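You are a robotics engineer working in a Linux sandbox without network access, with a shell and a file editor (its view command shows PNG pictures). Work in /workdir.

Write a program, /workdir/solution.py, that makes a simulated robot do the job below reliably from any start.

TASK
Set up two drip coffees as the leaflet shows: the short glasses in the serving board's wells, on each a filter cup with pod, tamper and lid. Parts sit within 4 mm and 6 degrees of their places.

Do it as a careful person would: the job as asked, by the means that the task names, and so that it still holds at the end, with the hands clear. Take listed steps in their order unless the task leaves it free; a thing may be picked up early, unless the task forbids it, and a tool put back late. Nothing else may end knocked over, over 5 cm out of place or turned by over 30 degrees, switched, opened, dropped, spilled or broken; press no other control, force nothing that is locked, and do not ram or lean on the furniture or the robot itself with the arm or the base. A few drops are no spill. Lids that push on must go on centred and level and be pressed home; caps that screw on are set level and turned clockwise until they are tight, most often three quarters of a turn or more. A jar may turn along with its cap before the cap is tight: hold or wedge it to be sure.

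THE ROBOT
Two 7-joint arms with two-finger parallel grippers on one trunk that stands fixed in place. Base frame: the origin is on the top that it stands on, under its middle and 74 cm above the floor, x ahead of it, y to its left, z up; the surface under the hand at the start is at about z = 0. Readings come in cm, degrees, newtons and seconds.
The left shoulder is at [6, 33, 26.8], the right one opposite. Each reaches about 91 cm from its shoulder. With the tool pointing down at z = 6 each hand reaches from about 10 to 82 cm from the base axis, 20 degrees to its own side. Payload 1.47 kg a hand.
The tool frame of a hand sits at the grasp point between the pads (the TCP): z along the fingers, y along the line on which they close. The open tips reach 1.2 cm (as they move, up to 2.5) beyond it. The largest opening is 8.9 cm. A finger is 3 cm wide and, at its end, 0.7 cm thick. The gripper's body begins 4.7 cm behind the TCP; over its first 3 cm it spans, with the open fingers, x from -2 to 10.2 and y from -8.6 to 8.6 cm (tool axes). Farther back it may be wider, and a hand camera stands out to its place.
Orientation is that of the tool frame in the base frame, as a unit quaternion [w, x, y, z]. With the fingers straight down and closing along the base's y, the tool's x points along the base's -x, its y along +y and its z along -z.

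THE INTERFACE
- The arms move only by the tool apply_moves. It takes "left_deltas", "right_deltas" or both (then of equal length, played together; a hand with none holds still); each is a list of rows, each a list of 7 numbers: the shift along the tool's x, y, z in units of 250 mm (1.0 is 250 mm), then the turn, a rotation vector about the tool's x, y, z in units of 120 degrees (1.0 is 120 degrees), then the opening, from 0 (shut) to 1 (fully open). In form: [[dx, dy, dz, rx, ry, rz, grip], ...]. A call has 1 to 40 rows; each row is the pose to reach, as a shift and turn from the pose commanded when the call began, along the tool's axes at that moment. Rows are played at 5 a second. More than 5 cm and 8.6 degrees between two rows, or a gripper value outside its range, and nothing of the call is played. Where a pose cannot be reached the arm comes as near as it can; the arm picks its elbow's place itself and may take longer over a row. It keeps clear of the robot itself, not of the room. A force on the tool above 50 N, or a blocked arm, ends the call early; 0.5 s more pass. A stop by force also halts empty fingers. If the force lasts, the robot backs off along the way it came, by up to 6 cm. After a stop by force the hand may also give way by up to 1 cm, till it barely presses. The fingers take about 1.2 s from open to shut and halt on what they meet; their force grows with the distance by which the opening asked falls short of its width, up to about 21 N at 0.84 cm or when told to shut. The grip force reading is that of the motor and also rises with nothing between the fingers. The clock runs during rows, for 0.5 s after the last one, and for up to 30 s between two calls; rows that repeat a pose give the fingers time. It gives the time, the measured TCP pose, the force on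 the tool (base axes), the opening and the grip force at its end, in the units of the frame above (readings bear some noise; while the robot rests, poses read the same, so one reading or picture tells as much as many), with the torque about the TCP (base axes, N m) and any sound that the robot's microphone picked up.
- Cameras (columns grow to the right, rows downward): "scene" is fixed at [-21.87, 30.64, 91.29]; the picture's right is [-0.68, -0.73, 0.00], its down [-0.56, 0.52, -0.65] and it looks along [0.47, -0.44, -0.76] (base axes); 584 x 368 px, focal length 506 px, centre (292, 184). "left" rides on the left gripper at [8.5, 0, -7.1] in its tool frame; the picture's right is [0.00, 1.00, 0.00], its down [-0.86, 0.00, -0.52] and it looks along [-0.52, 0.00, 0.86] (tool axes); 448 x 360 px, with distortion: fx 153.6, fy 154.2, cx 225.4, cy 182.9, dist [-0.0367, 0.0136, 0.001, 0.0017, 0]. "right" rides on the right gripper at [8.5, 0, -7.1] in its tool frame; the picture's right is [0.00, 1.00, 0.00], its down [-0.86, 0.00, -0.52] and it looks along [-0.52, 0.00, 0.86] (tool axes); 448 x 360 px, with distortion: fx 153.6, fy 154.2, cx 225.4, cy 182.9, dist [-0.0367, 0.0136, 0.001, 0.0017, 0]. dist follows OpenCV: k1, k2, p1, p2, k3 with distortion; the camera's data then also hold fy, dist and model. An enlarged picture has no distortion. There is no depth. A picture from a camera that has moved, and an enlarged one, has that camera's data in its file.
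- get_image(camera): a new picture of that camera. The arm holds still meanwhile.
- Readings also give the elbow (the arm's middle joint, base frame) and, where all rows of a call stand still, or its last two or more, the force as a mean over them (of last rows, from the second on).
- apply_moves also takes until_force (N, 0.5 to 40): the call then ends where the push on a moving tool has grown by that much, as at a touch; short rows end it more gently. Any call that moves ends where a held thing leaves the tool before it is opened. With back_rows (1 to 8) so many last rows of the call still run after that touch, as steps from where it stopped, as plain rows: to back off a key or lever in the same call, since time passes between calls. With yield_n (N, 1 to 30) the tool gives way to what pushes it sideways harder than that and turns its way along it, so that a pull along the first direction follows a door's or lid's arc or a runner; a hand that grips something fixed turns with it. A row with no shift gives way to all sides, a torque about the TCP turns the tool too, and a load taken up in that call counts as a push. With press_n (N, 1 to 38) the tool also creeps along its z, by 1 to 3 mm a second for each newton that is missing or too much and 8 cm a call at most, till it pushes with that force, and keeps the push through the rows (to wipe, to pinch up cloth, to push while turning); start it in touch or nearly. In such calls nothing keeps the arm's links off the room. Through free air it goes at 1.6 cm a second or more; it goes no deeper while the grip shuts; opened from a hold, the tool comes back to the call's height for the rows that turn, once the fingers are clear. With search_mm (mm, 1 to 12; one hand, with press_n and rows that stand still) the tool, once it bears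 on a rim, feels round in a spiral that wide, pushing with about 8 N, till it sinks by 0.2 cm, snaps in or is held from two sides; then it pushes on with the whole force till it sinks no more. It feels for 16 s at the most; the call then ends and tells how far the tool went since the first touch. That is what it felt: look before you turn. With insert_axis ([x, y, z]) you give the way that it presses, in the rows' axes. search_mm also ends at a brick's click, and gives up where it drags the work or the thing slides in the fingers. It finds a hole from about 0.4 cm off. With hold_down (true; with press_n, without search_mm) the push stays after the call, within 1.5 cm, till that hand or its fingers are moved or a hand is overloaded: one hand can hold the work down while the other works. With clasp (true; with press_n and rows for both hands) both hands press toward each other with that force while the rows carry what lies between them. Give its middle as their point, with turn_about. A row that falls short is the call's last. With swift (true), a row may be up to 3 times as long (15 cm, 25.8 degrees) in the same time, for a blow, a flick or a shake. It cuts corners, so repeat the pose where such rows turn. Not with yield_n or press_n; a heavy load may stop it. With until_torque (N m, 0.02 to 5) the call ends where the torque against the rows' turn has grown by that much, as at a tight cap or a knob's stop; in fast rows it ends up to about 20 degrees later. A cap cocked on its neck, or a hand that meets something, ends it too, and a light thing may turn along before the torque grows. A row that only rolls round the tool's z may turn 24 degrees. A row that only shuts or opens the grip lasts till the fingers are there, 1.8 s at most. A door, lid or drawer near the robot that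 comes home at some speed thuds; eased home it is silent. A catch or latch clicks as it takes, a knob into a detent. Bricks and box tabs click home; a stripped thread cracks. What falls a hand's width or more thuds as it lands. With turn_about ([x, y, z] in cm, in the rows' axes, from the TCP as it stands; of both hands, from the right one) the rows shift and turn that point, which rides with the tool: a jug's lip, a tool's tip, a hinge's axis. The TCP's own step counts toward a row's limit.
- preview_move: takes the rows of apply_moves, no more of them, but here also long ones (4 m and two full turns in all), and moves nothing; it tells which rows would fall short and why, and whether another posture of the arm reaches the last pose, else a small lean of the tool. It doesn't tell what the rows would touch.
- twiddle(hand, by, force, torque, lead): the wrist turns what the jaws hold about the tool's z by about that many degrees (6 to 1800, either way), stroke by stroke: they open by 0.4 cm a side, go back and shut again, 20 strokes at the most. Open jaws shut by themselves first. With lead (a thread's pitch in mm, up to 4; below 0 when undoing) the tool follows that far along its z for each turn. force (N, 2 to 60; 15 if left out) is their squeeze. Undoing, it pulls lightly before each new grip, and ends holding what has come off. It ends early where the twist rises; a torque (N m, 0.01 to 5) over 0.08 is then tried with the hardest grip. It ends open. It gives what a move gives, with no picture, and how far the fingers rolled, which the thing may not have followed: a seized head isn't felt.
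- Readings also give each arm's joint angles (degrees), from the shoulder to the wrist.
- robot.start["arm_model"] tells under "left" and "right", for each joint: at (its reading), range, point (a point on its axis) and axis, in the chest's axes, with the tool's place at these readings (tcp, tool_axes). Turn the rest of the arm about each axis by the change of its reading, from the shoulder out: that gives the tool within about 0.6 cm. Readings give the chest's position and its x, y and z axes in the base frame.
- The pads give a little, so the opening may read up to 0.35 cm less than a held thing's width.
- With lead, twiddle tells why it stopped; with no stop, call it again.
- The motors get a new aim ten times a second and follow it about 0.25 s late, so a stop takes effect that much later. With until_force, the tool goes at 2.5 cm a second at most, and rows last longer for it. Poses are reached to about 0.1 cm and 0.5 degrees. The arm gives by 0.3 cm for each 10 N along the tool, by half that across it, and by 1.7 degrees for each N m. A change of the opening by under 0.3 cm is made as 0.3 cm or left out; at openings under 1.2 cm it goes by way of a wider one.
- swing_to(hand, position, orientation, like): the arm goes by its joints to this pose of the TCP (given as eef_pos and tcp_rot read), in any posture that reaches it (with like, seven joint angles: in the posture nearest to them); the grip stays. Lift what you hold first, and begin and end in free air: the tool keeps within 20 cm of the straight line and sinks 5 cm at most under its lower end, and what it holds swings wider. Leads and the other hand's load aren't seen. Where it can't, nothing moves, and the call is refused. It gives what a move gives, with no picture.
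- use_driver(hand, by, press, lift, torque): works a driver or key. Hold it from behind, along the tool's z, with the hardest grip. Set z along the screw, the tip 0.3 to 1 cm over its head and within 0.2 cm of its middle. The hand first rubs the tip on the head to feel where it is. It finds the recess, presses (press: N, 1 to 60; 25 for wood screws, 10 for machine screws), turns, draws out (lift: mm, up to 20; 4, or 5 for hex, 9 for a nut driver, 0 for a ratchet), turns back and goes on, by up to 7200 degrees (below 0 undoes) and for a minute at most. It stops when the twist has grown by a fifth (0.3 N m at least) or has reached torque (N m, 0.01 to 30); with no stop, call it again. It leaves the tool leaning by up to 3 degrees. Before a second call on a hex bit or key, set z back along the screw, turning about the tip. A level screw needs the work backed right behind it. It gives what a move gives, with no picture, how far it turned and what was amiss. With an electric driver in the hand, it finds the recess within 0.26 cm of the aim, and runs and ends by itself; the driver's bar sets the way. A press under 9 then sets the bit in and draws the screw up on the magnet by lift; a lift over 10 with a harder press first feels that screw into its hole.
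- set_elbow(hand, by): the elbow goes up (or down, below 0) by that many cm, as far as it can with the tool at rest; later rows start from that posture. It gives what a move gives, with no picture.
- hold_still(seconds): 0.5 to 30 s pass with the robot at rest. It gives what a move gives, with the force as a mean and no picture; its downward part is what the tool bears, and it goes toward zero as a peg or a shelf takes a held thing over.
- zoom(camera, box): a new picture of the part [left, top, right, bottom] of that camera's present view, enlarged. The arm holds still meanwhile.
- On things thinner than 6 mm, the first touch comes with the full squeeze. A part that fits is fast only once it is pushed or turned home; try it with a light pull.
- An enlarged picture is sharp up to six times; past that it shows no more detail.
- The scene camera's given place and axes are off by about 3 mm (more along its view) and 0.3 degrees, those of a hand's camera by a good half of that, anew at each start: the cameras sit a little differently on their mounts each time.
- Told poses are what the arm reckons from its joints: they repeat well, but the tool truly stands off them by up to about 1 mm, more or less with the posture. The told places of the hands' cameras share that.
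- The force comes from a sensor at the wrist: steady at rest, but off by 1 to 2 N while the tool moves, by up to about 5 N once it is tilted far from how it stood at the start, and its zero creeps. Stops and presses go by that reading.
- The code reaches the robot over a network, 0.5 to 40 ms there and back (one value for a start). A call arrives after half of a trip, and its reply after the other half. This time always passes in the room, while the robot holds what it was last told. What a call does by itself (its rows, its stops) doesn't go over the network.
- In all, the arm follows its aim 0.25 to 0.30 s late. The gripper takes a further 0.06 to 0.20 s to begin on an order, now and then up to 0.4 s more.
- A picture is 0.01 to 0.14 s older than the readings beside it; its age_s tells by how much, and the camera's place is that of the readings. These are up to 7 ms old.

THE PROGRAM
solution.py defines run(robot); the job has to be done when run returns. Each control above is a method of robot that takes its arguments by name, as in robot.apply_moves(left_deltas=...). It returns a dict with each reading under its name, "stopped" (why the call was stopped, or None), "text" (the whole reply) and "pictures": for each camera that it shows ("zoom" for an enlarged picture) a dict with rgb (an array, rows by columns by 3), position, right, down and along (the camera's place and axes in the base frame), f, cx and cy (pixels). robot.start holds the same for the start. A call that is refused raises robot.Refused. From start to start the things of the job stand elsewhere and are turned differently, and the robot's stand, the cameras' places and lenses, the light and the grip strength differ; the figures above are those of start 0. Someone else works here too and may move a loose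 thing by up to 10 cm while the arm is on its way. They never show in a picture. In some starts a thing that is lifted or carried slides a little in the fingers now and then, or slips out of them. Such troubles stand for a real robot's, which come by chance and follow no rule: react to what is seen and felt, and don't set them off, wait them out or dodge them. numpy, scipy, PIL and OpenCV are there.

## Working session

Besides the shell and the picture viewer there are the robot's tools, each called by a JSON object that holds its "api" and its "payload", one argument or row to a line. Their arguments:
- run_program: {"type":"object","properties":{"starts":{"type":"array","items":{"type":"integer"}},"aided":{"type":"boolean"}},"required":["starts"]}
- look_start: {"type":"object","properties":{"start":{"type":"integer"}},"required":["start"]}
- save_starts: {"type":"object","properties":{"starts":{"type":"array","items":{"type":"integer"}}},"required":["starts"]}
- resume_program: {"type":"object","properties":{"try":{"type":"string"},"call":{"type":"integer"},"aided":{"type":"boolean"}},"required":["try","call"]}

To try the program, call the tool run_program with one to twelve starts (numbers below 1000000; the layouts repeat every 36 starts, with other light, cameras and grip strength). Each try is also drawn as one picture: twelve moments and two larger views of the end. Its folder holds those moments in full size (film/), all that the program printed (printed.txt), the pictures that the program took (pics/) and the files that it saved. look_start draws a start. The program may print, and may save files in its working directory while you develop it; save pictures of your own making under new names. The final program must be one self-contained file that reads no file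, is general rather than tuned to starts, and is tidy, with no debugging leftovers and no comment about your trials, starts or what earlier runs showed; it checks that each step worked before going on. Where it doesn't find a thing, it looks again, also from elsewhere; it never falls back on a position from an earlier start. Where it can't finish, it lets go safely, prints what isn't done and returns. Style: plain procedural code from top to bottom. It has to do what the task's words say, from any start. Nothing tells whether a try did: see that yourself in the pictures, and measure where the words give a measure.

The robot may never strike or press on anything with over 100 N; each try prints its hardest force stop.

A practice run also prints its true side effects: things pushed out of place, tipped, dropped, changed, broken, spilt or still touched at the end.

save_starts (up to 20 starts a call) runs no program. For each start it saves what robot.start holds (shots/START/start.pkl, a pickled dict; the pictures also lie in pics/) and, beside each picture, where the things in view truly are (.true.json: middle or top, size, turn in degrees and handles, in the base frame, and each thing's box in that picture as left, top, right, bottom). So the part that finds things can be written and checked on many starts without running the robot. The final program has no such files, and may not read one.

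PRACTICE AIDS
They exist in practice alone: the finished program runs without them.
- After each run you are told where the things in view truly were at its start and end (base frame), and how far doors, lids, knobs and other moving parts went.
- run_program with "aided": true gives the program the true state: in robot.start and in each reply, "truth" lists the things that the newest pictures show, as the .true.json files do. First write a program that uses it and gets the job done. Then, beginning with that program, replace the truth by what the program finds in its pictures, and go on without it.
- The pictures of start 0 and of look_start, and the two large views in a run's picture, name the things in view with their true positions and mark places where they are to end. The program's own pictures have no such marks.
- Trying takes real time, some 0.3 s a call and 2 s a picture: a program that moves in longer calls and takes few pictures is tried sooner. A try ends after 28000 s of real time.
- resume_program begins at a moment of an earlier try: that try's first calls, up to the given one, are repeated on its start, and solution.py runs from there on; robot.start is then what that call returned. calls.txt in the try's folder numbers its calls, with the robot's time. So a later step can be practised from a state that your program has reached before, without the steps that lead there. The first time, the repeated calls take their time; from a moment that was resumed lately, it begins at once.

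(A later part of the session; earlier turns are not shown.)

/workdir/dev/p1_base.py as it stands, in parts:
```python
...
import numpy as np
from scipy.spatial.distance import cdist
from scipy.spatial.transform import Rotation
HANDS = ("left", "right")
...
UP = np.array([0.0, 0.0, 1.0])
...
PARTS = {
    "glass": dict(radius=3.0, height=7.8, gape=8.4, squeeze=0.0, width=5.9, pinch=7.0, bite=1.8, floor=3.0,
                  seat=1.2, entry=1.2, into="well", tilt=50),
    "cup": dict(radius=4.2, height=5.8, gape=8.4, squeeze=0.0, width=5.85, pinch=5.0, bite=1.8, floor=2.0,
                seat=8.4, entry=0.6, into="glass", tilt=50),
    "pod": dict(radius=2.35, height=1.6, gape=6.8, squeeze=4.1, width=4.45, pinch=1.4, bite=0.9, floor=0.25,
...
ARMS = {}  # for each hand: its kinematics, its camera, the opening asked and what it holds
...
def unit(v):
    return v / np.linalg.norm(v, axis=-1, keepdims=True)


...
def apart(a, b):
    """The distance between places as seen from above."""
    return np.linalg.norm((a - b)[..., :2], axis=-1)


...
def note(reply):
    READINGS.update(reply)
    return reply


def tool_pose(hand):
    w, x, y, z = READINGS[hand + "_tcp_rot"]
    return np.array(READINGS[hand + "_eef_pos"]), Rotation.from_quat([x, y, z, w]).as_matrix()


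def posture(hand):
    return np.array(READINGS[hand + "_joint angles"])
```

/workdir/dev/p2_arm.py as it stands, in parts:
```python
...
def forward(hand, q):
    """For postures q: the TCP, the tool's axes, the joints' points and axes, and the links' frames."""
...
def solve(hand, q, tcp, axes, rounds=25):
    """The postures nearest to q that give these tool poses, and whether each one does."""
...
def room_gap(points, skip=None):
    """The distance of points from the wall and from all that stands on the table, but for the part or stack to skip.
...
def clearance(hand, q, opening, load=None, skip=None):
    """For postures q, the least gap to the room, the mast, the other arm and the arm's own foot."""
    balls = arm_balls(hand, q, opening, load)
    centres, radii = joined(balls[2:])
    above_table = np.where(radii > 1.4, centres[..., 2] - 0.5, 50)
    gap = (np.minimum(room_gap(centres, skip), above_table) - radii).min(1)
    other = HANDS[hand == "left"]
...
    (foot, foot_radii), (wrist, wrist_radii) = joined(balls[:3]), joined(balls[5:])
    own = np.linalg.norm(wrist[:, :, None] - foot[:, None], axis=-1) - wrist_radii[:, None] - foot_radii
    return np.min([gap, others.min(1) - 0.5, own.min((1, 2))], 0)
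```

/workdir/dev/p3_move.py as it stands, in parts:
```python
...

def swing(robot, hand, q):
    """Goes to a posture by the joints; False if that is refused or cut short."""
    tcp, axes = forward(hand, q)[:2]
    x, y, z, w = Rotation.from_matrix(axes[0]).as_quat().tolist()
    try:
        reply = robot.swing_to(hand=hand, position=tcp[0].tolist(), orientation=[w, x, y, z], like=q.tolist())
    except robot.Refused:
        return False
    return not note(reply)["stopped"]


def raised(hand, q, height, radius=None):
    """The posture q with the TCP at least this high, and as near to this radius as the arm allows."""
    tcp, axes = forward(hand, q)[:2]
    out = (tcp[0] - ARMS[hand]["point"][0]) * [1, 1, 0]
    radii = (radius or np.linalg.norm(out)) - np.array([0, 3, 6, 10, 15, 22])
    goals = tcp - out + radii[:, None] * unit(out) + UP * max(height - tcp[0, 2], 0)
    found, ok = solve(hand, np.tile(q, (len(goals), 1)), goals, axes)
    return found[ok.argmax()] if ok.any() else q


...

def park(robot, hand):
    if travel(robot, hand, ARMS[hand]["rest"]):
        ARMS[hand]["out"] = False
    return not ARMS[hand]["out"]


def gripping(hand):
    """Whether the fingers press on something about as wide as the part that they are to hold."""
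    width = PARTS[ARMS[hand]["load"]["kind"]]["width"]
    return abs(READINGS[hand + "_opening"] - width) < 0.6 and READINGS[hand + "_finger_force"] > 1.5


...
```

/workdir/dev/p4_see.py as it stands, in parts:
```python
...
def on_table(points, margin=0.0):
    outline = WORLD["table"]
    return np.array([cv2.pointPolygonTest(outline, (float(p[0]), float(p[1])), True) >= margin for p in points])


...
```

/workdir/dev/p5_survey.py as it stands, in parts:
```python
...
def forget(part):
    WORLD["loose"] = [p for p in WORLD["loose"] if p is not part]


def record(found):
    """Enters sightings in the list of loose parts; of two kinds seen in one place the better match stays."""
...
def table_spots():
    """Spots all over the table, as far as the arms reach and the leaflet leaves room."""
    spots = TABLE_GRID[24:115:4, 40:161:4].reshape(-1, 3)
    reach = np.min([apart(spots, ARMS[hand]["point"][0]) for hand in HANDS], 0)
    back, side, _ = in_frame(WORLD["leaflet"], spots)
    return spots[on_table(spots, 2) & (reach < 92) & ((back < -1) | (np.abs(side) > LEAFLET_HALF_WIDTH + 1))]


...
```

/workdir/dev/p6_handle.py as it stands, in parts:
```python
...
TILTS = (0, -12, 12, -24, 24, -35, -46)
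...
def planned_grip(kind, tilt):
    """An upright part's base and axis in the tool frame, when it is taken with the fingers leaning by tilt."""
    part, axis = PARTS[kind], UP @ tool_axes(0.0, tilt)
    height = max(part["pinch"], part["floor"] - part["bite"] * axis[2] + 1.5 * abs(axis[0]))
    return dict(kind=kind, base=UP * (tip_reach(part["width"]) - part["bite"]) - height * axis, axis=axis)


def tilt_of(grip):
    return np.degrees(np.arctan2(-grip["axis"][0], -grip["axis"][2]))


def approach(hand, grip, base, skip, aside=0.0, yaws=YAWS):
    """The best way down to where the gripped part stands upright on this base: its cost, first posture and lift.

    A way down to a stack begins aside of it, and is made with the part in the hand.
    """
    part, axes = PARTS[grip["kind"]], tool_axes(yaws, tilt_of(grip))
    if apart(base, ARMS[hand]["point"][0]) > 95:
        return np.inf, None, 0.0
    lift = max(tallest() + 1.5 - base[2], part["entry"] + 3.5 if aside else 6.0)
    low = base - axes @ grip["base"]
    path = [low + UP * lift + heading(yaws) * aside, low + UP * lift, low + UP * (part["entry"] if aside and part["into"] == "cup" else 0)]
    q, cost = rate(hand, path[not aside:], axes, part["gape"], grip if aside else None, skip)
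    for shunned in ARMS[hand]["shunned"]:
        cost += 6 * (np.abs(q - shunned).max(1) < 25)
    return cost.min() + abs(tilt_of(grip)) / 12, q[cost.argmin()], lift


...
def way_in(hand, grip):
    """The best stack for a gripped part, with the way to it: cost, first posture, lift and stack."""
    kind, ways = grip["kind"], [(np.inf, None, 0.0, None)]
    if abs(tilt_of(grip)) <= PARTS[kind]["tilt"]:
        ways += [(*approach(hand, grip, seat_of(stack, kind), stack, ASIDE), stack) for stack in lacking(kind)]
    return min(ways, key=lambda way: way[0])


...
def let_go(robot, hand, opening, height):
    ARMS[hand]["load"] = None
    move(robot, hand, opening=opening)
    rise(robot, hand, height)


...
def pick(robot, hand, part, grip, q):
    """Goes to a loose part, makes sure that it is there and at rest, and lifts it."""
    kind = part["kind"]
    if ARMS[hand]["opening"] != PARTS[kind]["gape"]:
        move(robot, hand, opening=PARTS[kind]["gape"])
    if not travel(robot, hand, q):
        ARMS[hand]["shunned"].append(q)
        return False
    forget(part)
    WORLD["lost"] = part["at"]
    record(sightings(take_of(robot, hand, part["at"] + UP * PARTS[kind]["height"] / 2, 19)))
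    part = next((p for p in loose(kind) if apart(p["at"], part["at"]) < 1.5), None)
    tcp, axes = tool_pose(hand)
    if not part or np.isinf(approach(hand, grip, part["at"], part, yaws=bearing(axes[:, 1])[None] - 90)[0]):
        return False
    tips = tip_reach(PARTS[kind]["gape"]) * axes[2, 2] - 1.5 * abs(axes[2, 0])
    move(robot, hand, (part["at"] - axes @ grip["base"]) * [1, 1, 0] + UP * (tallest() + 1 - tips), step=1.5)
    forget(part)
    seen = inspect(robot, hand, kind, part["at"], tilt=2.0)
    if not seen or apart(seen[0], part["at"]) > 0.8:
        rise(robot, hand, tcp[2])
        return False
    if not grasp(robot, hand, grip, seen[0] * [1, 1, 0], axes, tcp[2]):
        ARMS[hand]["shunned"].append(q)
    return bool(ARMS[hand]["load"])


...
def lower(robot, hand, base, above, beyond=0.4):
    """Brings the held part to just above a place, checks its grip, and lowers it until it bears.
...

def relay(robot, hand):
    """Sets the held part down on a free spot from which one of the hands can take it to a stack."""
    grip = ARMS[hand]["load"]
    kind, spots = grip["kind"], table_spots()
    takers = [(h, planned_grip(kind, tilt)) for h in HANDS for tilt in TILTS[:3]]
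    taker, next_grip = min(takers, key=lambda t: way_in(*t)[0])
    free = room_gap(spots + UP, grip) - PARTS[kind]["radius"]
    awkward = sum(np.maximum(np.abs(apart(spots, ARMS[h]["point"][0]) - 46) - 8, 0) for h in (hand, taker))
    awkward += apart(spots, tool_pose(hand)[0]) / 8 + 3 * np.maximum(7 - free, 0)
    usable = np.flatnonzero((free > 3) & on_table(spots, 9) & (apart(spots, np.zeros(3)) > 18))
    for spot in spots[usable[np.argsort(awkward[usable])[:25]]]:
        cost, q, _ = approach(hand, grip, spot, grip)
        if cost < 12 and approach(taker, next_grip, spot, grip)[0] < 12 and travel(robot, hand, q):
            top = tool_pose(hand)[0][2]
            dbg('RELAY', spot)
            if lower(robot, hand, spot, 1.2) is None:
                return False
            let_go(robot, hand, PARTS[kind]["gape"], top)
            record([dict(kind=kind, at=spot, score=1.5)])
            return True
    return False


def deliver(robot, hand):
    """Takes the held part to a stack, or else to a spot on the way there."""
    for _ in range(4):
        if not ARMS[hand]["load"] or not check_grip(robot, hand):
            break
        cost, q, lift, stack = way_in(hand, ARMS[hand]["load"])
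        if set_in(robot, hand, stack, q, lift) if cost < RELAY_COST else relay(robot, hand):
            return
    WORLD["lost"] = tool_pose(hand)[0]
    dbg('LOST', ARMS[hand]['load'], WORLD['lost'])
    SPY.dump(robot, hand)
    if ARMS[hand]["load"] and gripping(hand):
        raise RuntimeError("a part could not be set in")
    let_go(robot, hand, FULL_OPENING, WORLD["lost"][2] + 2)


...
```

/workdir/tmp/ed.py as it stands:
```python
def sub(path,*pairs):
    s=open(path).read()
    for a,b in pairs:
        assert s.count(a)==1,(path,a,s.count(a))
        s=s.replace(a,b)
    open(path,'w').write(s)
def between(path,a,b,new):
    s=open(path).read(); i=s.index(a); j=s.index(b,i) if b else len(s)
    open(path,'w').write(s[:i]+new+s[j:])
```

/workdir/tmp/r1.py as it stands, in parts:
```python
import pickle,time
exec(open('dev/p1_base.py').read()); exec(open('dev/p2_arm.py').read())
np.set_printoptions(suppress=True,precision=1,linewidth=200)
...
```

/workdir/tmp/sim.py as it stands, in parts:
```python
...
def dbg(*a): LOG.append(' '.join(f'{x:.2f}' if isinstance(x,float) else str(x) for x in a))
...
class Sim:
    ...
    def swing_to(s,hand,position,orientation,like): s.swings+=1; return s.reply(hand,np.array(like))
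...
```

```bash
cd /workdir && python3 - <<'EOF'
exec(open('tmp/ed.py').read())
sub('dev/p2_arm.py',("own.min((1, 2))]","own.min((1, 2)) - 2.7]"))
sub('dev/p1_base.py',("from scipy.spatial.distance","from scipy.sparse.csgraph import dijkstra\nfrom scipy.spatial.distance"))
between('dev/p3_move.py','def raised(','def park(','''def waypoints(hand, q):
    """Postures like q with the TCP higher, and nearer to or farther from the arm's foot."""
    (tcp,), axes = forward(hand, q)[:2]
    out = (tcp - ARMS[hand]["point"][0]) * [1, 1, 0]
    radius = np.linalg.norm(out)
    goals = np.array([(tcp - out) * [1, 1, 0] + unit(out) * r + UP * z for r in (radius, radius - 7, 30, 44, 58)
                      for z in (tcp[2] + 3, tcp[2] + 9, 28, 36, 45) if z > tcp[2]])
    found, ok = solve(hand, np.tile(q, (len(goals), 1)), goals, axes)
    return found[ok]


def route(hand, goal, margin):
    """The shortest chain of postures to the goal that keeps this margin, or as much of it as its ends allow."""
    arm, start = ARMS[hand], posture(hand)
    ends = forward(hand, [start, goal])[0]
    end_gaps = clearance(hand, [start, goal], arm["opening"], arm["load"])

    def clear(q):
        needed = np.minimum((end_gaps - 0.15 + 0.05 * cdist(forward(hand, q)[0], ends)).min(1), margin)
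        return clearance(hand, q, arm["opening"], arm["load"]) >= needed

    def blocked(a, b):
        q = np.linspace(a, b, int(np.abs(b - a).max() / 2.5) + 4)
        return not (clear(q[2::5]).all() and clear(q).all())

    if not blocked(start, goal):
        return [goal]
    stops = np.vstack([waypoints(hand, q) for q in (start, (start + goal) / 2, goal)])
    stops = np.vstack([start, goal, stops[clear(stops) & ~shunned(hand, stops, 4)]])
    length, passed = cdist(stops[:, :6], stops[:, :6]) + 25, set()
    for _ in range(500):
        following = dijkstra(length, indices=1, return_predecessors=True)[1]
        at, way = 0, []
        while at != 1:
            if following[at] < 0:
                return None
            if (at, following[at]) not in passed and blocked(stops[at], stops[following[at]]):
                length[at, following[at]] = length[following[at], at] = np.inf
                break
            passed.add((at, following[at]))
            at = following[at]
            way.append(stops[at])
        else:
            return way
    return None


def shunned(hand, q, within):
    """Which of these postures are like one that has failed before."""
    return (cdist(q, np.reshape(ARMS[hand]["shunned"], (-1, 7)), "chebyshev") < within).any(1)


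def travel(robot, hand, goal):
    """Takes the hand to a posture, after the other arm has gone to its rest; False if it does not get there."""
    arm, other = ARMS[hand], HANDS[hand == "left"]
    if ARMS[other]["out"] and not park(robot, other):
        return False
    arm["out"] = True
    for _ in range(3):
        way = route(hand, goal, 2.0) or route(hand, goal, 0.8)
        failed = next((q for q in way or [] if not swing(robot, hand, q)), None if way else goal)
        if failed is None:
            return True
        if arm["load"] and not gripping(hand):
            break
        arm["shunned"].append(failed)
        if failed is goal:
            break
    return False


''')
between('dev/p3_move.py','def swing(','def waypoints(','''def swing(robot, hand, goal):
    """Goes to a posture by the joints, in stages short enough to stay on that line; False if refused or cut short."""
    start = posture(hand)
    if np.abs(goal - start).max() < 0.5:
        return True
    for q in np.linspace(start, goal, int(np.abs(goal - start)[:4].max() / 65) + 2)[1:]:
        (tcp,), (axes,) = forward(hand, q)[:2]
        x, y, z, w = Rotation.from_matrix(axes).as_quat().tolist()
        try:
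            reply = robot.swing_to(hand=hand, position=tcp.tolist(), orientation=[w, x, y, z], like=q.tolist())
        except robot.Refused:
            return False
        if note(reply)["stopped"]:
            return False
    return True


''')
sub('dev/p6_handle.py',('''    for shunned in ARMS[hand]["shunned"]:
        cost += 6 * (np.abs(q - shunned).max(1) < 25)
''','''    cost += 4 * shunned(hand, q, 25) + 12 * shunned(hand, q, 5)
'''),('''    if not travel(robot, hand, q):
        ARMS[hand]["shunned"].append(q)
        return False
    forget(part)''','''    if not travel(robot, hand, q):
        return False
    forget(part)'''))
between('dev/p6_handle.py','def relay(','def deliver(','''def set_down(robot, hand, onward=True):
    """Sets the held part on a free spot of the table; with onward, on one from which a hand can take it to a stack."""
    grip = ARMS[hand]["load"]
    kind, spots = grip["kind"], table_spots()
    takers = [(h, planned_grip(kind, tilt)) for h in HANDS for tilt in TILTS[:3]]
    taker, next_grip = min(takers, key=lambda t: way_in(*t)[0])
    free = room_gap(spots + UP, grip) - PARTS[kind]["radius"]
    awkward = apart(spots, tool_pose(hand)[0]) / 8 + 3 * np.maximum(7 - free, 0)
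    for h, radius in [(hand, 46 + abs(tilt_of(grip)) / 2)] + [(taker, 46)] * onward:
        awkward += np.maximum(np.abs(apart(spots, ARMS[h]["point"][0]) - radius) - 9, 0)
    usable = np.flatnonzero((free > 2.5) & on_table(spots, 8) & (apart(spots, np.zeros(3)) > 18))
    ways = []
    for spot in spots[usable[np.argsort(awkward[usable])[:30]]]:
        cost, q, _ = approach(hand, grip, spot, grip)
        ways.append((cost + (approach(taker, next_grip, spot, grip)[0] if onward and cost < 20 else 0), q, spot))
        if ways[-1][0] < 2.5 + abs(tilt_of(grip)) / 12:
            break
    for cost, q, spot in sorted(ways, key=lambda way: way[0])[:3]:
        if np.isfinite(cost) and gripping(hand) and travel(robot, hand, q):
            top = tool_pose(hand)[0][2]
            dbg('RELAY', spot, cost)
            if lower(robot, hand, spot, 1.2, beyond=0.7) is None:
                return False
            let_go(robot, hand, PARTS[kind]["gape"], top)
            record([dict(kind=kind, at=spot, score=1.5)])
            return True
    return False


''')
sub('dev/p6_handle.py',("else relay(robot, hand)","else set_down(robot, hand)"))
EOF
(python3 tmp/sim.py 'range(0,18)' NOROUTE,EXC,NOPARK > tmp/a.txt 2>&1 &  python3 tmp/sim.py 'range(18,36)' NOROUTE,EXC,NOPARK > tmp/b.txt 2>&1; wait); cat tmp/a.txt tmp/b.txt | awk '!s[$0]++' | cut -c1-170| head -70
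```

```text
0 done 10 swings 63 short 0 relays 0 noroute 0 costs [1, 4, 0, 0, 0, 0, 0, 0, 0, 0] t4

1 done 10 swings 50 short 0 relays 0 noroute 0 costs [1, 1, 0, 2, 0, 0, 0, 0, 0, 0] t3
Not done from this step on: pod
2 done 5 swings 31 short 0 relays 7 noroute 0 costs [1, 14, 2, 18, 1, 25, 25, 25, 25, 25, 25, 25] t9
3 done 10 swings 47 short 0 relays 0 noroute 0 costs [1, 1, 0, 4, 0, 0, 0, 0, 0, 0] t5
4 done 10 swings 56 short 0 relays 0 noroute 0 costs [1, 6, 0, 0, 0, 0, 0, 1, 0, 0] t4
5 done 10 swings 59 short 0 relays 0 noroute 0 costs [1, 1, 0, 6, 0, 0, 0, 0, 0, 0] t4
6 done 10 swings 54 short 0 relays 0 noroute 0 costs [1, 1, 0, 7, 0, 3, 0, 0, 0, 0] t4
7 done 10 swings 44 short 0 relays 0 noroute 0 costs [1, 1, 0, 2, 0, 0, 0, 0, 0, 0] t3
8 done 10 swings 50 short 0 relays 1 noroute 0 costs [1, 7, 0, 0, 0, 27, 0, 0, 1, 0, 0] t4
9 done 10 swings 54 short 0 relays 0 noroute 0 costs [1, 1, 0, 4, 0, 2, 0, 0, 0, 0] t3
10 done 10 swings 56 short 0 relays 0 noroute 0 costs [1, 1, 0, 0, 0, 0, 0, 0, 0, 0] t3
11 done 10 swings 53 short 0 relays 0 noroute 0 costs [1, 1, 0, 0, 0, 0, 0, 4, 0, 0] t3
12 done 10 swings 53 short 0 relays 0 noroute 0 costs [1, 10, 0, 12, 0, 4, 0, 4, 0, 5] t4
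13 done 10 swings 54 short 0 relays 1 noroute 0 costs [1, 2, 0, 5, 0, 1, 0, 27, 1, 0, 1] t4
14 done 10 swings 58 short 0 relays 1 noroute 1 costs [1, 2, 2, 6, 0, 25, 1, 0, 1, 0, 2] t6
NOROUTE left [ 60.  -29.1  -0.  130.9   0.   66.3  -0. ] [30.  23.6 -0.  72.5 -0.  71.8  0. ] gaps [3.1 4.2]
15 done 10 swings 59 short 0 relays 0 noroute 0 costs [1, 1, 0, 0, 0, 0, 0, 0, 0, 0] t3
16 done 10 swings 55 short 0 relays 1 noroute 1 costs [1, 10, 0, 13, 0, 3, 0, 29, 0, 0, 10] t6
NOROUTE right [ 30.   -9.5  -0.  113.9   0.   63.6  -0. ] [ 40.  -72.4  -0.  150.1  -0.   90.4  -0. ] gaps [2.9 2.4]
17 done 10 swings 56 short 0 relays 0 noroute 0 costs [1, 4, 0, 1, 0, 0, 1, 3, 0, 0] t3
18 done 5 swings 74 short 0 relays 0 noroute 0 costs [1, 1, 0, 0, 0] t2
19 done 10 swings 59 short 0 relays 1 noroute 0 costs [1, 8, 0, 0, 0, 0, 0, 28, 0, 0, 0] t4
20 done 10 swings 41 short 0 relays 0 noroute 0 costs [1, 2, 0, 3, 0, 0, 0, 0, 0, 0] t3
21 done 10 swings 52 short 0 relays 0 noroute 0 costs [1, 1, 0, 0, 0, 3, 0, 1, 0, 0] t3
22 done 10 swings 46 short 0 relays 0 noroute 0 costs [1, 4, 2, 6, 0, 0, 0, 0, 0, 0] t4
23 done 10 swings 53 short 0 relays 0 noroute 0 costs [1, 1, 0, 4, 0, 0, 0, 0, 0, 1] t3
Not done from this step on: cup
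24 done 3 swings 77 short 0 relays 0 noroute 0 costs [1, 1, 0] t2
25 done 10 swings 57 short 0 relays 0 noroute 0 costs [1, 1, 0, 5, 0, 0, 0, 0, 0, 0] t4
26 done 10 swings 64 short 0 relays 1 noroute 0 costs [1, 5, 0, 0, 0, 1, 0, 28, 0, 0, 0] t4
27 done 10 swings 47 short 0 relays 0 noroute 0 costs [1, 2, 0, 1, 0, 0, 0, 0, 0, 0] t3
28 done 10 swings 62 short 0 relays 0 noroute 1 costs [1, 5, 0, 7, 0, 0, 0, 5, 7, 0, 0] t6
NOROUTE left [-40.  -44.6  -0.  128.6  -0.   96.    0. ] [ 78.   18.2   0.1 120.2   4.9  30.  -15.9] gaps [12.8  1.3]
29 done 5 swings 23 short 0 relays 0 noroute 8 costs [1, 4, 4, 8, 0, 25, 25, 25, 25, 25, 26, 26] t25
NOROUTE left [-40.  -44.6  -0.  128.6  -0.   96.1   0. ] [ 70.  -29.1  -0.  130.9  -0.   66.2   0. ] gaps [12.8  2.5]
NOROUTE left [-40.  -44.6  -0.  128.6  -0.   96.1   0. ] [ 73.1  10.1   0.  129.9  -0.   40.   -1.8] gaps [12.8  3.2]
NOROUTE left [-40.  -44.6  -0.  128.6  -0.   96.1   0. ] [ 73.1  10.1   0.  129.9  -0.   40.   28.2] gaps [12.8  3.2]
NOROUTE left [-40.  -44.6  -0.  128.6  -0.   96.1   0. ] [ 73.1  10.1  -0.  129.9  -0.   40.  -31.9] gaps [12.8  3.2]
NOROUTE left [-40.  -44.6  -0.  128.6  -0.   96.1   0. ] [ 73.1  10.1   0.  129.9  -0.   40.   58.2] gaps [12.8  3.2]
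NOROUTE left [-40.  -44.6  -0.  128.6  -0.   96.1   0. ] [ 73.1  10.1  -0.  129.9  -0.   40.1 -61.9] gaps [12.8  3.2]
NOROUTE left [-40.  -44.6  -0.  128.6  -0.   96.1   0. ] [ 73.1  10.1   0.  129.9  -0.   40.1  88.2] gaps [12.8  3.2]
NOROUTE left [-40.  -44.6  -0.  128.6  -0.   96.1   0. ] [ 73.1  10.1  -0.  129.8  -0.   40.1 -91.9] gaps [12.8  3.2]
30 done 10 swings 52 short 0 relays 1 noroute 3 costs [1, 1, 0, 0, 1, 3, 0, 0, 0, 27, 0, 0, 0] t5
NOROUTE left [ -0.  -44.6   0.  128.5   0.   96.1   0. ] [ 50.   -9.5   0.  113.9  -0.   63.6   0. ] gaps [1.2 3.4]
NOROUTE left [ -0.  -44.6   0.  128.5   0.   96.1   0. ] [ 79.6  -6.4  -0.  142.3  -0.   44.1  19.7] gaps [1.2 3.7]
NOROUTE left [ -0.  -44.6   0.  128.5   0.   96.1   0. ] [ 79.6  -6.4  -0.  142.3  -0.   44.1  49.6] gaps [1.2 5.4]
Not done from this step on: tamper
31 done 7 swings 30 short 0 relays 0 noroute 1 costs [1.04, 6.06, 0.04, 0.07, 0.02, 1.24, 3.68, inf] t3
NOROUTE left [ 20.  -29.1   0.  130.9   0.   66.3   0. ] [ 40.  -72.4   0.  150.    0.   90.4   0. ] gaps [2.2 2.4]
32 done 10 swings 52 short 0 relays 1 noroute 0 costs [1, 1, 0, 5, 0, 28, 0, 0, 0, 0, 0] t4
33 done 10 swings 53 short 0 relays 0 noroute 0 costs [1, 6, 0, 0, 2, 4, 2, 5, 0, 0] t3
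34 done 10 swings 48 short 0 relays 0 noroute 0 costs [1, 5, 0, 3, 0, 0, 0, 0, 0, 0] t3
35 done 10 swings 51 short 0 relays 0 noroute 0 costs [1, 1, 0, 6, 0, 3, 0, 0, 0, 0] t4
```

```bash
cd /workdir && ls && wc -l dev/*.py && cat build.sh && cat dev/p1_base.py dev/p2_arm.py
```

```text
__pycache__
build.sh
dev
dev.log
pics
runs
shots
solution.py
start0
tmp
   41 dev/kin.py
   96 dev/p1_base.py
  182 dev/p2_arm.py
  149 dev/p3_move.py
  285 dev/p4_see.py
  104 dev/p5_survey.py
  272 dev/p6_handle.py
   65 dev/wrap.py
   48 dev/xlib.py
 1242 total
#!/bin/bash
cd /workdir; cat dev/p[0-9]_*.py dev/wrap.py > solution.py; python3 -m py_compile solution.py
"""Sets up two drip coffees: glasses in the board's wells, then filter cups, pods, tampers and lids.

Lengths are in cm, angles in degrees, and places in the base frame unless said otherwise.
"""
import cv2
import numpy as np
from scipy.sparse.csgraph import dijkstra
from scipy.spatial.distance import cdist
from scipy.spatial.transform import Rotation

HANDS = ("left", "right")
STEPS = ("glass", "cup", "pod", "tamper", "lid")
UP = np.array([0.0, 0.0, 1.0])

# Heights count from a part's underside.
#   gape, squeeze, width: the opening on the way to the part, the one asked to hold it, and the one then read
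#   pinch, bite: the height at which it is held, and how far the finger tips reach beyond that
#   floor: the lowest that a finger tip may come
#   seat: the height of its underside over the table in the finished coffee
#   entry, into: how far above its seat it meets the rim that it goes into, and whose rim that is
#   tilt: the most that the fingers may lean while they set it in
PARTS = {
    "glass": dict(radius=3.0, height=7.8, gape=8.4, squeeze=0.0, width=5.9, pinch=7.0, bite=1.8, floor=3.0,
                  seat=1.2, entry=1.2, into="well", tilt=50),
    "cup": dict(radius=4.2, height=5.8, gape=8.4, squeeze=0.0, width=5.85, pinch=5.0, bite=1.8, floor=2.0,
                seat=8.4, entry=0.6, into="glass", tilt=50),
    "pod": dict(radius=2.35, height=1.6, gape=6.8, squeeze=4.1, width=4.45, pinch=1.4, bite=0.9, floor=0.25,
                seat=9.2, entry=5.0, into="cup", tilt=15),
    "tamper": dict(radius=2.4, height=2.9, gape=4.0, squeeze=0.0, width=1.36, pinch=2.2, bite=0.7, floor=0.6,
                   seat=10.8, entry=3.4, into="cup", tilt=15),
    "lid": dict(radius=3.1, height=3.0, gape=4.2, squeeze=0.0, width=1.56, pinch=2.4, bite=0.7, floor=1.35,
                seat=13.55, entry=0.65, into="cup", tilt=50),
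}
SOFT_POD_WIDTH = 4.62
BOARD_HALF = np.array([12.5, 5.8])
BOARD_TOP = 2.4
WELL_OFFSET = 6.2
LEAFLET_HALF_WIDTH, LEAFLET_RUN, LEAFLET_DEPTH, LEAFLET_TOP = 21.0, 13.45, 19.3, 26.5
FULL_OPENING = 8.87

READINGS = {}  # the robot's latest readings
ARMS = {}  # for each hand: its kinematics, its camera, the opening asked and what it holds
WORLD = {}  # what has been seen: table, wall, leaflet, board, loose parts and the two stacks


def unit(v):
    return v / np.linalg.norm(v, axis=-1, keepdims=True)


def heading(yaw):
    """The level unit vector(s) at this angle from the base's x."""
    a = np.radians(yaw)
    return np.stack([np.cos(a), np.sin(a), 0 * a], -1)


def bearing(v):
    return np.degrees(np.arctan2(v[..., 1], v[..., 0]))


def wrap(angle):
    return (angle + 180) % 360 - 180


def apart(a, b):
    """The distance between places as seen from above."""
    return np.linalg.norm((a - b)[..., :2], axis=-1)


def lean_of(axis):
    """The angle between an axis and the vertical."""
    return np.degrees(np.arccos(np.clip(axis @ UP, -1, 1)))


def tool_axes(yaw, tilt=0.0):
    """Fingers down, the camera looking toward yaw, and the fingers swung that way by tilt."""
    angles = np.stack(np.broadcast_arrays(yaw, 180.0 - np.asarray(tilt)), -1)
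    return Rotation.from_euler("ZY", angles, degrees=True).as_matrix()


def tip_reach(opening):
    """How far the finger tips stand beyond the TCP: their links swing as they close."""
    return np.sqrt(5.5**2 - (3.55 - (FULL_OPENING - opening) / 2) ** 2) - 3.0


def note(reply):
    READINGS.update(reply)
    return reply


def tool_pose(hand):
    w, x, y, z = READINGS[hand + "_tcp_rot"]
    return np.array(READINGS[hand + "_eef_pos"]), Rotation.from_quat([x, y, z, w]).as_matrix()


def posture(hand):
    return np.array(READINGS[hand + "_joint angles"])


# ---------------------------------------------------------------- the arms and the room around them


def chain(*balls, step=4.0):
    """Balls (x, y, z, radius) strung along a polyline."""
    balls = np.array(balls, float)
    runs = [np.linspace(a, b, int(np.ceil(np.linalg.norm(a[:3] - b[:3]) / step)), endpoint=False)
            for a, b in zip(balls, balls[1:])]
    return np.vstack(runs + [balls[-1]])


# The left arm's links from its shoulder, with all joints at zero; the right arm is its mirror image.
LINKS = [
    chain((0, 0, -21, 5), (0, 0, -12, 5)),
    chain((0, 0, -8, 5), (0, 1, 0, 5.2)),
    chain((0, -7, 0, 5), (0, -7, 11, 5), (0, 0, 11, 5), (0, 0, 19, 4.6)),
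    chain((0, 0, 23, 4.6), (5.25, -2, 29.3, 4.8)),
    chain((5.25, 7.5, 29.3, 4.8), (-2.5, 7.5, 37.5, 4.8), (-2.5, 0, 38, 4.6), (-2.5, 0, 44, 4.4)),
    chain((-2.5, 0, 47, 4.4), (-2.5, 6, 58, 3.6), (-2.5, 5.5, 63.5, 4.2)),
    chain((-2.5, 0, 63.5, 4.6), (-10.1, 0, 63, 4.6), (-10.1, 0, 71, 4.4)),
]
MAST = np.vstack([chain((0, 0, 2, 5.5), (0, 0, 6, 5.3)), chain((4, 0, 10.5, 3.4), (-8, 0, 10.5, 3.4), step=2),
                  chain((-2, 0, 14, 2.5), (-16, 0, 72, 2.5)), [(-13, 0, 75, 7)]])


def load_arms(start):
    """Takes each arm's joint axes from the robot's own model and sets them to the zero posture."""
    chest = np.array(start["chest position"])
    for hand in HANDS:
        model = start["arm_model"][hand]
        arm = ARMS[hand] = dict(point=np.array(model["point"]) + chest, axis=unit(np.array(model["axis"])),
                                tcp=np.array(model["tcp"]) + chest, axes=np.array(model["tool_axes"]).T,
                                limits=np.array(model["range"]).T, opening=FULL_OPENING, load=None, out=False, shunned=[],
                                rest=posture(hand), lens=start["pictures"][hand])
        tcp, axes, points, directions, _ = forward(hand, -np.array(model["at"]))
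        arm.update(tcp=tcp[0], axes=axes[0], point=points[0], axis=directions[0])
        mirror = [1, 1 if hand == "left" else -1, 1, 1]
        arm["links"] = [link * mirror + [*arm["point"][0], 0] for link in LINKS]


def forward(hand, q):
    """For postures q: the TCP, the tool's axes, the joints' points and axes, and the links' frames."""
    arm, q = ARMS[hand], np.radians(np.atleast_2d(q))
    turn, shift = np.tile(np.eye(3), (len(q), 1, 1)), np.zeros((len(q), 3))
    points, directions, frames = [], [], []
    for point, axis, angle in zip(arm["point"], arm["axis"], q.T[..., None, None]):
        frames.append((turn, shift))
        points.append(turn @ point + shift)
        directions.append(turn @ axis)
        k = np.cross(np.eye(3), axis)
        turn = turn @ (np.eye(3) + np.sin(angle) * k + (1 - np.cos(angle)) * (k @ k))
        shift = points[-1] - turn @ point
    return turn @ arm["tcp"] + shift, turn @ arm["axes"], np.stack(points, 1), np.stack(directions, 1), frames


def solve(hand, q, tcp, axes, rounds=25):
    """The postures nearest to q that give these tool poses, and whether each one does."""
    low, high = ARMS[hand]["limits"] + [[3, 3, 3, 18, 3, 45, 3], [-3, -3, -3, -3, -3, -3, -3]]
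    q = np.atleast_2d(q)
    for _ in range(rounds):
        now, now_axes, points, directions, _ = forward(hand, q)
        twist = Rotation.from_matrix(axes @ now_axes.transpose(0, 2, 1)).as_rotvec()
        miss = np.hstack([tcp - now, 20 * twist])
        if np.abs(miss).max() < 0.01:
            break
        jac = np.concatenate([np.cross(directions, now[:, None] - points), 20 * directions], 2)
        step = np.degrees(jac @ np.linalg.solve(jac.transpose(0, 2, 1) @ jac + 0.5 * np.eye(6), miss[..., None]))[..., 0]
        q = np.clip(q + step * 25 / np.maximum(25, np.abs(step).max(1, keepdims=True)), low, high)
    return q, np.linalg.norm(miss, axis=1) < 0.06


def plain_posture(hand, tcp, axes):
    """A first guess for these tool poses: the elbow up and the whole arm in one upright plane."""
    arm = ARMS[hand]
    sense = arm["axis"][0, 2]
    azimuth = bearing(np.atleast_2d(tcp) - arm["point"][0])
    roll = wrap(bearing(np.atleast_2d(axes[..., 1])) + 90 - azimuth)
    q = np.tile([0.0, -10, 0, 130, 0, 55, 0], (len(roll), 1))
    q[:, 0], q[:, 6] = sense * azimuth, np.clip(-sense * roll, -170, 170)
    return q


def hand_balls(opening, load=None):
    """The gripper, its camera and what it holds, as balls in the tool frame."""
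    y, tip = opening / 2, tip_reach(opening)
    balls = [chain((0, 0, -14, 4.8), (0, 0, -10, 4.6)), chain((0, -2.5, -8, 3.3), (0, 2.5, -8, 3.3), step=2.5),
             chain((5, 0, -11.5, 1.5), (7.5, 0, -9.5, 1.8), step=2), [(8.9, 0, -7.8, 3.0)]]
    for side in (-1, 1):
        balls.append(chain((0, side * 5, -8, 2.2), (0, side * (y + 2.2), tip - 5.6, 2.1), step=2))
        balls.append(chain((0, side * (y + 0.9), tip - 3.4, 1.3), (0, side * (y + 0.6), tip - 1.4, 0.9), step=1))
        balls += [chain((x, side * (y + 0.35), tip - 3, 0.55), (x, side * (y + 0.35), tip - 0.5, 0.55), step=1.3)
                  for x in (-1.05, 1.05)]
    if load:
        part = PARTS[load["kind"]]
        rim = circle(load["base"], load["axis"], part["radius"] - 0.5, 0.5, 10)[0]
        balls.append(np.hstack([rim, np.full((len(rim), 1), 0.5)]))
        balls.append([(*(load["base"] + load["axis"] * part["height"] / 2), min(2.8, part["height"] / 2))])
    return np.vstack(balls)


def circle(base, axis, radius, height, count):
    """Points on a ring round the axis (or each of the axes), and the ring's direction at them."""
    u = unit(np.cross(axis, [0.6, 0.8, 1e-6]))[..., None, :]
    v = np.cross(axis[..., None, :], u)
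    a = np.linspace(0, 2 * np.pi, count, endpoint=False)[:, None]
    centre = (base + axis * height)[..., None, :]
    return centre + radius * (u * np.cos(a) + v * np.sin(a)), v * np.cos(a) - u * np.sin(a)


def arm_balls(hand, q, opening, load=None):
    """For postures q: each link's balls and then the hand's, as (centres, radii)."""
    tcp, axes, _, _, frames = forward(hand, q)
    shapes = ARMS[hand]["links"] + [hand_balls(opening, load)]
    return [(shape[:, :3] @ turn.transpose(0, 2, 1) + shift[:, None], shape[:, 3])
            for shape, (turn, shift) in zip(shapes, frames + [(axes, tcp)])]


def joined(balls):
    return np.concatenate([c for c, _ in balls], 1), np.concatenate([r for _, r in balls])


def outside(*gaps):
    """The distance from a solid, given the distances from its faces."""
    gaps = np.stack(np.broadcast_arrays(*gaps))
    return np.linalg.norm(np.maximum(gaps, 0), axis=0) + np.minimum(gaps.max(0), 0)


def in_frame(thing, points):
    """Points along, across and above a thing that stands on the table."""
    d = points - thing["at"]
    return d @ heading(thing["yaw"]), d @ heading(thing["yaw"] + 90), d[..., 2]


def wells():
    board = WORLD["board"]
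    return [board["at"] + side * WELL_OFFSET * heading(board["yaw"]) for side in (-1, 1)]


def tallest():
    return max([PARTS[p["kind"]]["height"] for p in WORLD["loose"]], default=0.0)


def room_gap(points, skip=None):
    """The distance of points from the wall and from all that stands on the table, but for the part or stack to skip.

    With none to skip the arm is only passing, and the tallest loose part counts everywhere, since it may be moved.
    """
    gaps = [points[..., 2] - tallest() if skip is None else np.full(points.shape[:-1], 50.0)]
    if WORLD["wall"]:
        gaps.append(-in_frame(WORLD["wall"], points)[0] - 1.5)
    if WORLD["leaflet"]:
        back, side, z = in_frame(WORLD["leaflet"], points)
        face = (z * LEAFLET_RUN - back * LEAFLET_TOP) / np.hypot(LEAFLET_RUN, LEAFLET_TOP)
        gaps.append(outside(np.maximum(face, z - LEAFLET_TOP), back - LEAFLET_DEPTH, np.abs(side) - LEAFLET_HALF_WIDTH) - 0.8)
    pillars = [(p["at"], PARTS[p["kind"]]["radius"], PARTS[p["kind"]]["height"]) for p in WORLD["loose"] if p is not skip]
    if WORLD["board"]:
        x, y, z = in_frame(WORLD["board"], points)
        if skip is None or "kind" in skip:
            gaps.append(outside(np.abs(x) - BOARD_HALF[0], np.abs(y) - BOARD_HALF[1], z - BOARD_TOP))
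        for well, stack in zip(wells(), WORLD["stacks"]):
            if stack is not skip:
                pillars += [(well, PARTS[k]["radius"], PARTS[k]["seat"] + PARTS[k]["height"]) for k in stack["parts"]]
    for at, radius, top in pillars:
        gaps.append(outside(apart(points, at) - radius, points[..., 2] - top))
    return np.min(gaps, 0)


def clearance(hand, q, opening, load=None, skip=None):
    """For postures q, the least gap to the room, the mast, the other arm and the arm's own foot."""
    balls = arm_balls(hand, q, opening, load)
    centres, radii = joined(balls[2:])
    above_table = np.where(radii > 1.4, centres[..., 2] - 0.5, 50)
    gap = (np.minimum(room_gap(centres, skip), above_table) - radii).min(1)
    other = HANDS[hand == "left"]
    other_centres, other_radii = joined(arm_balls(other, ARMS[other]["rest"], FULL_OPENING))
    fixed = np.vstack([MAST, np.column_stack([other_centres[0], other_radii])])
    others = (cdist(centres.reshape(-1, 3), fixed[:, :3]) - fixed[:, 3]).min(1).reshape(centres.shape[:2]) - radii
    (foot, foot_radii), (wrist, wrist_radii) = joined(balls[:3]), joined(balls[5:])
    own = np.linalg.norm(wrist[:, :, None] - foot[:, None], axis=-1) - wrist_radii[:, None] - foot_radii
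    return np.min([gap, others.min(1) - 0.5, own.min((1, 2)) - 2.7], 0)
```

```bash
cd /workdir && cat dev/p3_move.py
```

```text
# ---------------------------------------------------------------- moving


def rate(hand, path, axes, opening, load=None, skip=None):
    """Rates candidate paths of the TCP: the postures at their first points, and a cost (inf if out of the question)."""
    q, ok = solve(hand, plain_posture(hand, path[0], axes), path[0], axes, 35)
    first, cost, gap = q.copy(), np.zeros(len(q)), np.full(len(q), 50.0)
    for tcp in path:
        live = np.flatnonzero(ok)
        if not len(live):
            break
        q[live], ok[live] = solve(hand, q[live], tcp[live], axes[live])
        gap[live] = np.minimum(gap[live], clearance(hand, q[live], opening, load, skip))
        strain = (np.abs(q[:, 2]) + np.abs(q[:, 4])) / 30 + np.maximum(45 - q[:, 3], 0) / 12 + np.maximum(q[:, 3] - 172, 0) / 3
        cost = np.maximum(cost, strain + np.abs(q[:, 6]) / 150 + np.maximum(np.abs(q[:, 6]) - 150, 0) / 8)
    return first, np.where(ok & (gap > 0.3), cost + 2 * np.maximum(2.5 - gap, 0) ** 2, np.inf)


def move(robot, hand, tcp=None, axes=None, opening=None, step=2.5, feel=None):
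    """Goes straight to a pose; with feel, a push of that many newtons ends it. Returns why it stopped early, if it did."""
    now, now_axes = tool_pose(hand)
    if opening is not None:
        ARMS[hand]["opening"] = opening
    shift = np.zeros(3) if tcp is None else (tcp - now) @ now_axes
    turn = np.zeros(3) if axes is None else Rotation.from_matrix(now_axes.T @ axes).as_rotvec(degrees=True)
    count = int(np.clip(np.ceil(max(np.linalg.norm(shift) / step, np.linalg.norm(turn) / 6)), 1, 40))
    load = ARMS[hand]["load"]
    grip = (PARTS[load["kind"]]["squeeze"] if load else ARMS[hand]["opening"]) / FULL_OPENING
    rows = [[*(shift * k / count / 25).tolist(), *(turn * k / count / 120).tolist(), float(grip)] for k in range(1, count + 1)]
    guard = {"until_force": feel} if feel else {}
    return note(robot.apply_moves(**{hand + "_deltas": rows}, **guard))["stopped"]


def swing(robot, hand, goal):
    """Goes to a posture by the joints, in stages short enough to stay on that line; False if refused or cut short."""
    start = posture(hand)
    if np.abs(goal - start).max() < 0.5:
        return True
    for q in np.linspace(start, goal, int(np.abs(goal - start)[:4].max() / 65) + 2)[1:]:
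        (tcp,), (axes,) = forward(hand, q)[:2]
        x, y, z, w = Rotation.from_matrix(axes).as_quat().tolist()
        try:
            reply = robot.swing_to(hand=hand, position=tcp.tolist(), orientation=[w, x, y, z], like=q.tolist())
        except robot.Refused:
            return False
        if note(reply)["stopped"]:
            return False
    return True


def waypoints(hand, q):
    """Postures like q with the TCP higher, and nearer to or farther from the arm's foot."""
    (tcp,), axes = forward(hand, q)[:2]
    out = (tcp - ARMS[hand]["point"][0]) * [1, 1, 0]
    radius = np.linalg.norm(out)
    goals = np.array([(tcp - out) * [1, 1, 0] + unit(out) * r + UP * z for r in (radius, radius - 7, 30, 44, 58)
                      for z in (tcp[2] + 3, tcp[2] + 9, 28, 36, 45) if z > tcp[2]])
    found, ok = solve(hand, np.tile(q, (len(goals), 1)), goals, axes)
    return found[ok]


def route(hand, goal, margin):
    """The shortest chain of postures to the goal that keeps this margin, or as much of it as its ends allow."""
    arm, start = ARMS[hand], posture(hand)
    ends = forward(hand, [start, goal])[0]
    end_gaps = clearance(hand, [start, goal], arm["opening"], arm["load"])

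    def clear(q):
        needed = np.minimum((end_gaps - 0.15 + 0.05 * cdist(forward(hand, q)[0], ends)).min(1), margin)
        return clearance(hand, q, arm["opening"], arm["load"]) >= needed

    def blocked(a, b):
        q = np.linspace(a, b, int(np.abs(b - a).max() / 2.5) + 4)
        return not (clear(q[2::5]).all() and clear(q).all())

    if not blocked(start, goal):
        return [goal]
    stops = np.vstack([waypoints(hand, q) for q in (start, (start + goal) / 2, goal)])
    stops = np.vstack([start, goal, stops[clear(stops) & ~shunned(hand, stops, 4)]])
    length, passed = cdist(stops[:, :6], stops[:, :6]) + 25, set()
    for _ in range(500):
        following = dijkstra(length, indices=1, return_predecessors=True)[1]
        at, way = 0, []
        while at != 1:
            if following[at] < 0:
                return None
            if (at, following[at]) not in passed and blocked(stops[at], stops[following[at]]):
                length[at, following[at]] = length[following[at], at] = np.inf
                break
            passed.add((at, following[at]))
            at = following[at]
            way.append(stops[at])
        else:
            return way
    return None


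def shunned(hand, q, within):
    """Which of these postures are like one that has failed before."""
    return (cdist(q, np.reshape(ARMS[hand]["shunned"], (-1, 7)), "chebyshev") < within).any(1)


def travel(robot, hand, goal):
    """Takes the hand to a posture, after the other arm has gone to its rest; False if it does not get there."""
    arm, other = ARMS[hand], HANDS[hand == "left"]
    if ARMS[other]["out"] and not park(robot, other):
        return False
    arm["out"] = True
    for _ in range(3):
        way = route(hand, goal, 2.0) or route(hand, goal, 0.8)
        failed = next((q for q in way or [] if not swing(robot, hand, q)), None if way else goal)
        if failed is None:
            return True
        if arm["load"] and not gripping(hand):
            break
        arm["shunned"].append(failed)
        if failed is goal:
            break
    return False


def park(robot, hand):
    if travel(robot, hand, ARMS[hand]["rest"]):
        ARMS[hand]["out"] = False
    return not ARMS[hand]["out"]


def gripping(hand):
    """Whether the fingers press on something about as wide as the part that they are to hold."""
    width = PARTS[ARMS[hand]["load"]["kind"]]["width"]
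    return abs(READINGS[hand + "_opening"] - width) < 0.6 and READINGS[hand + "_finger_force"] > 1.5


def high_poses(hand, radii, height, tilt):
    """Poses all round the arm's foot with the camera outward: TCPs, axes, postures and costs."""
    azimuth, radius = (a.ravel() for a in np.meshgrid(np.arange(-100.0, 101, 10), radii))
    tcp = ARMS[hand]["point"][0] * [1, 1, 0] + heading(azimuth) * radius[:, None] + UP * height
    axes = tool_axes(azimuth + 180, tilt)
    return tcp, axes, *rate(hand, [tcp], axes, FULL_OPENING)


def choose_rest(hand):
    """Picks the posture in which the arm waits: high, drawn in, and on its own side where the wall allows."""
    tcp, _, q, cost = high_poses(hand, (24.0, 30.0, 36.0, 44.0), 38, 0)
    side = 1 if hand == "left" else -1
    best = np.argmin(cost + np.linalg.norm(tcp[:, :2] - [24, side * 50], axis=1) / 8)
    return q[best] if np.isfinite(cost[best]) else posture(hand)
```

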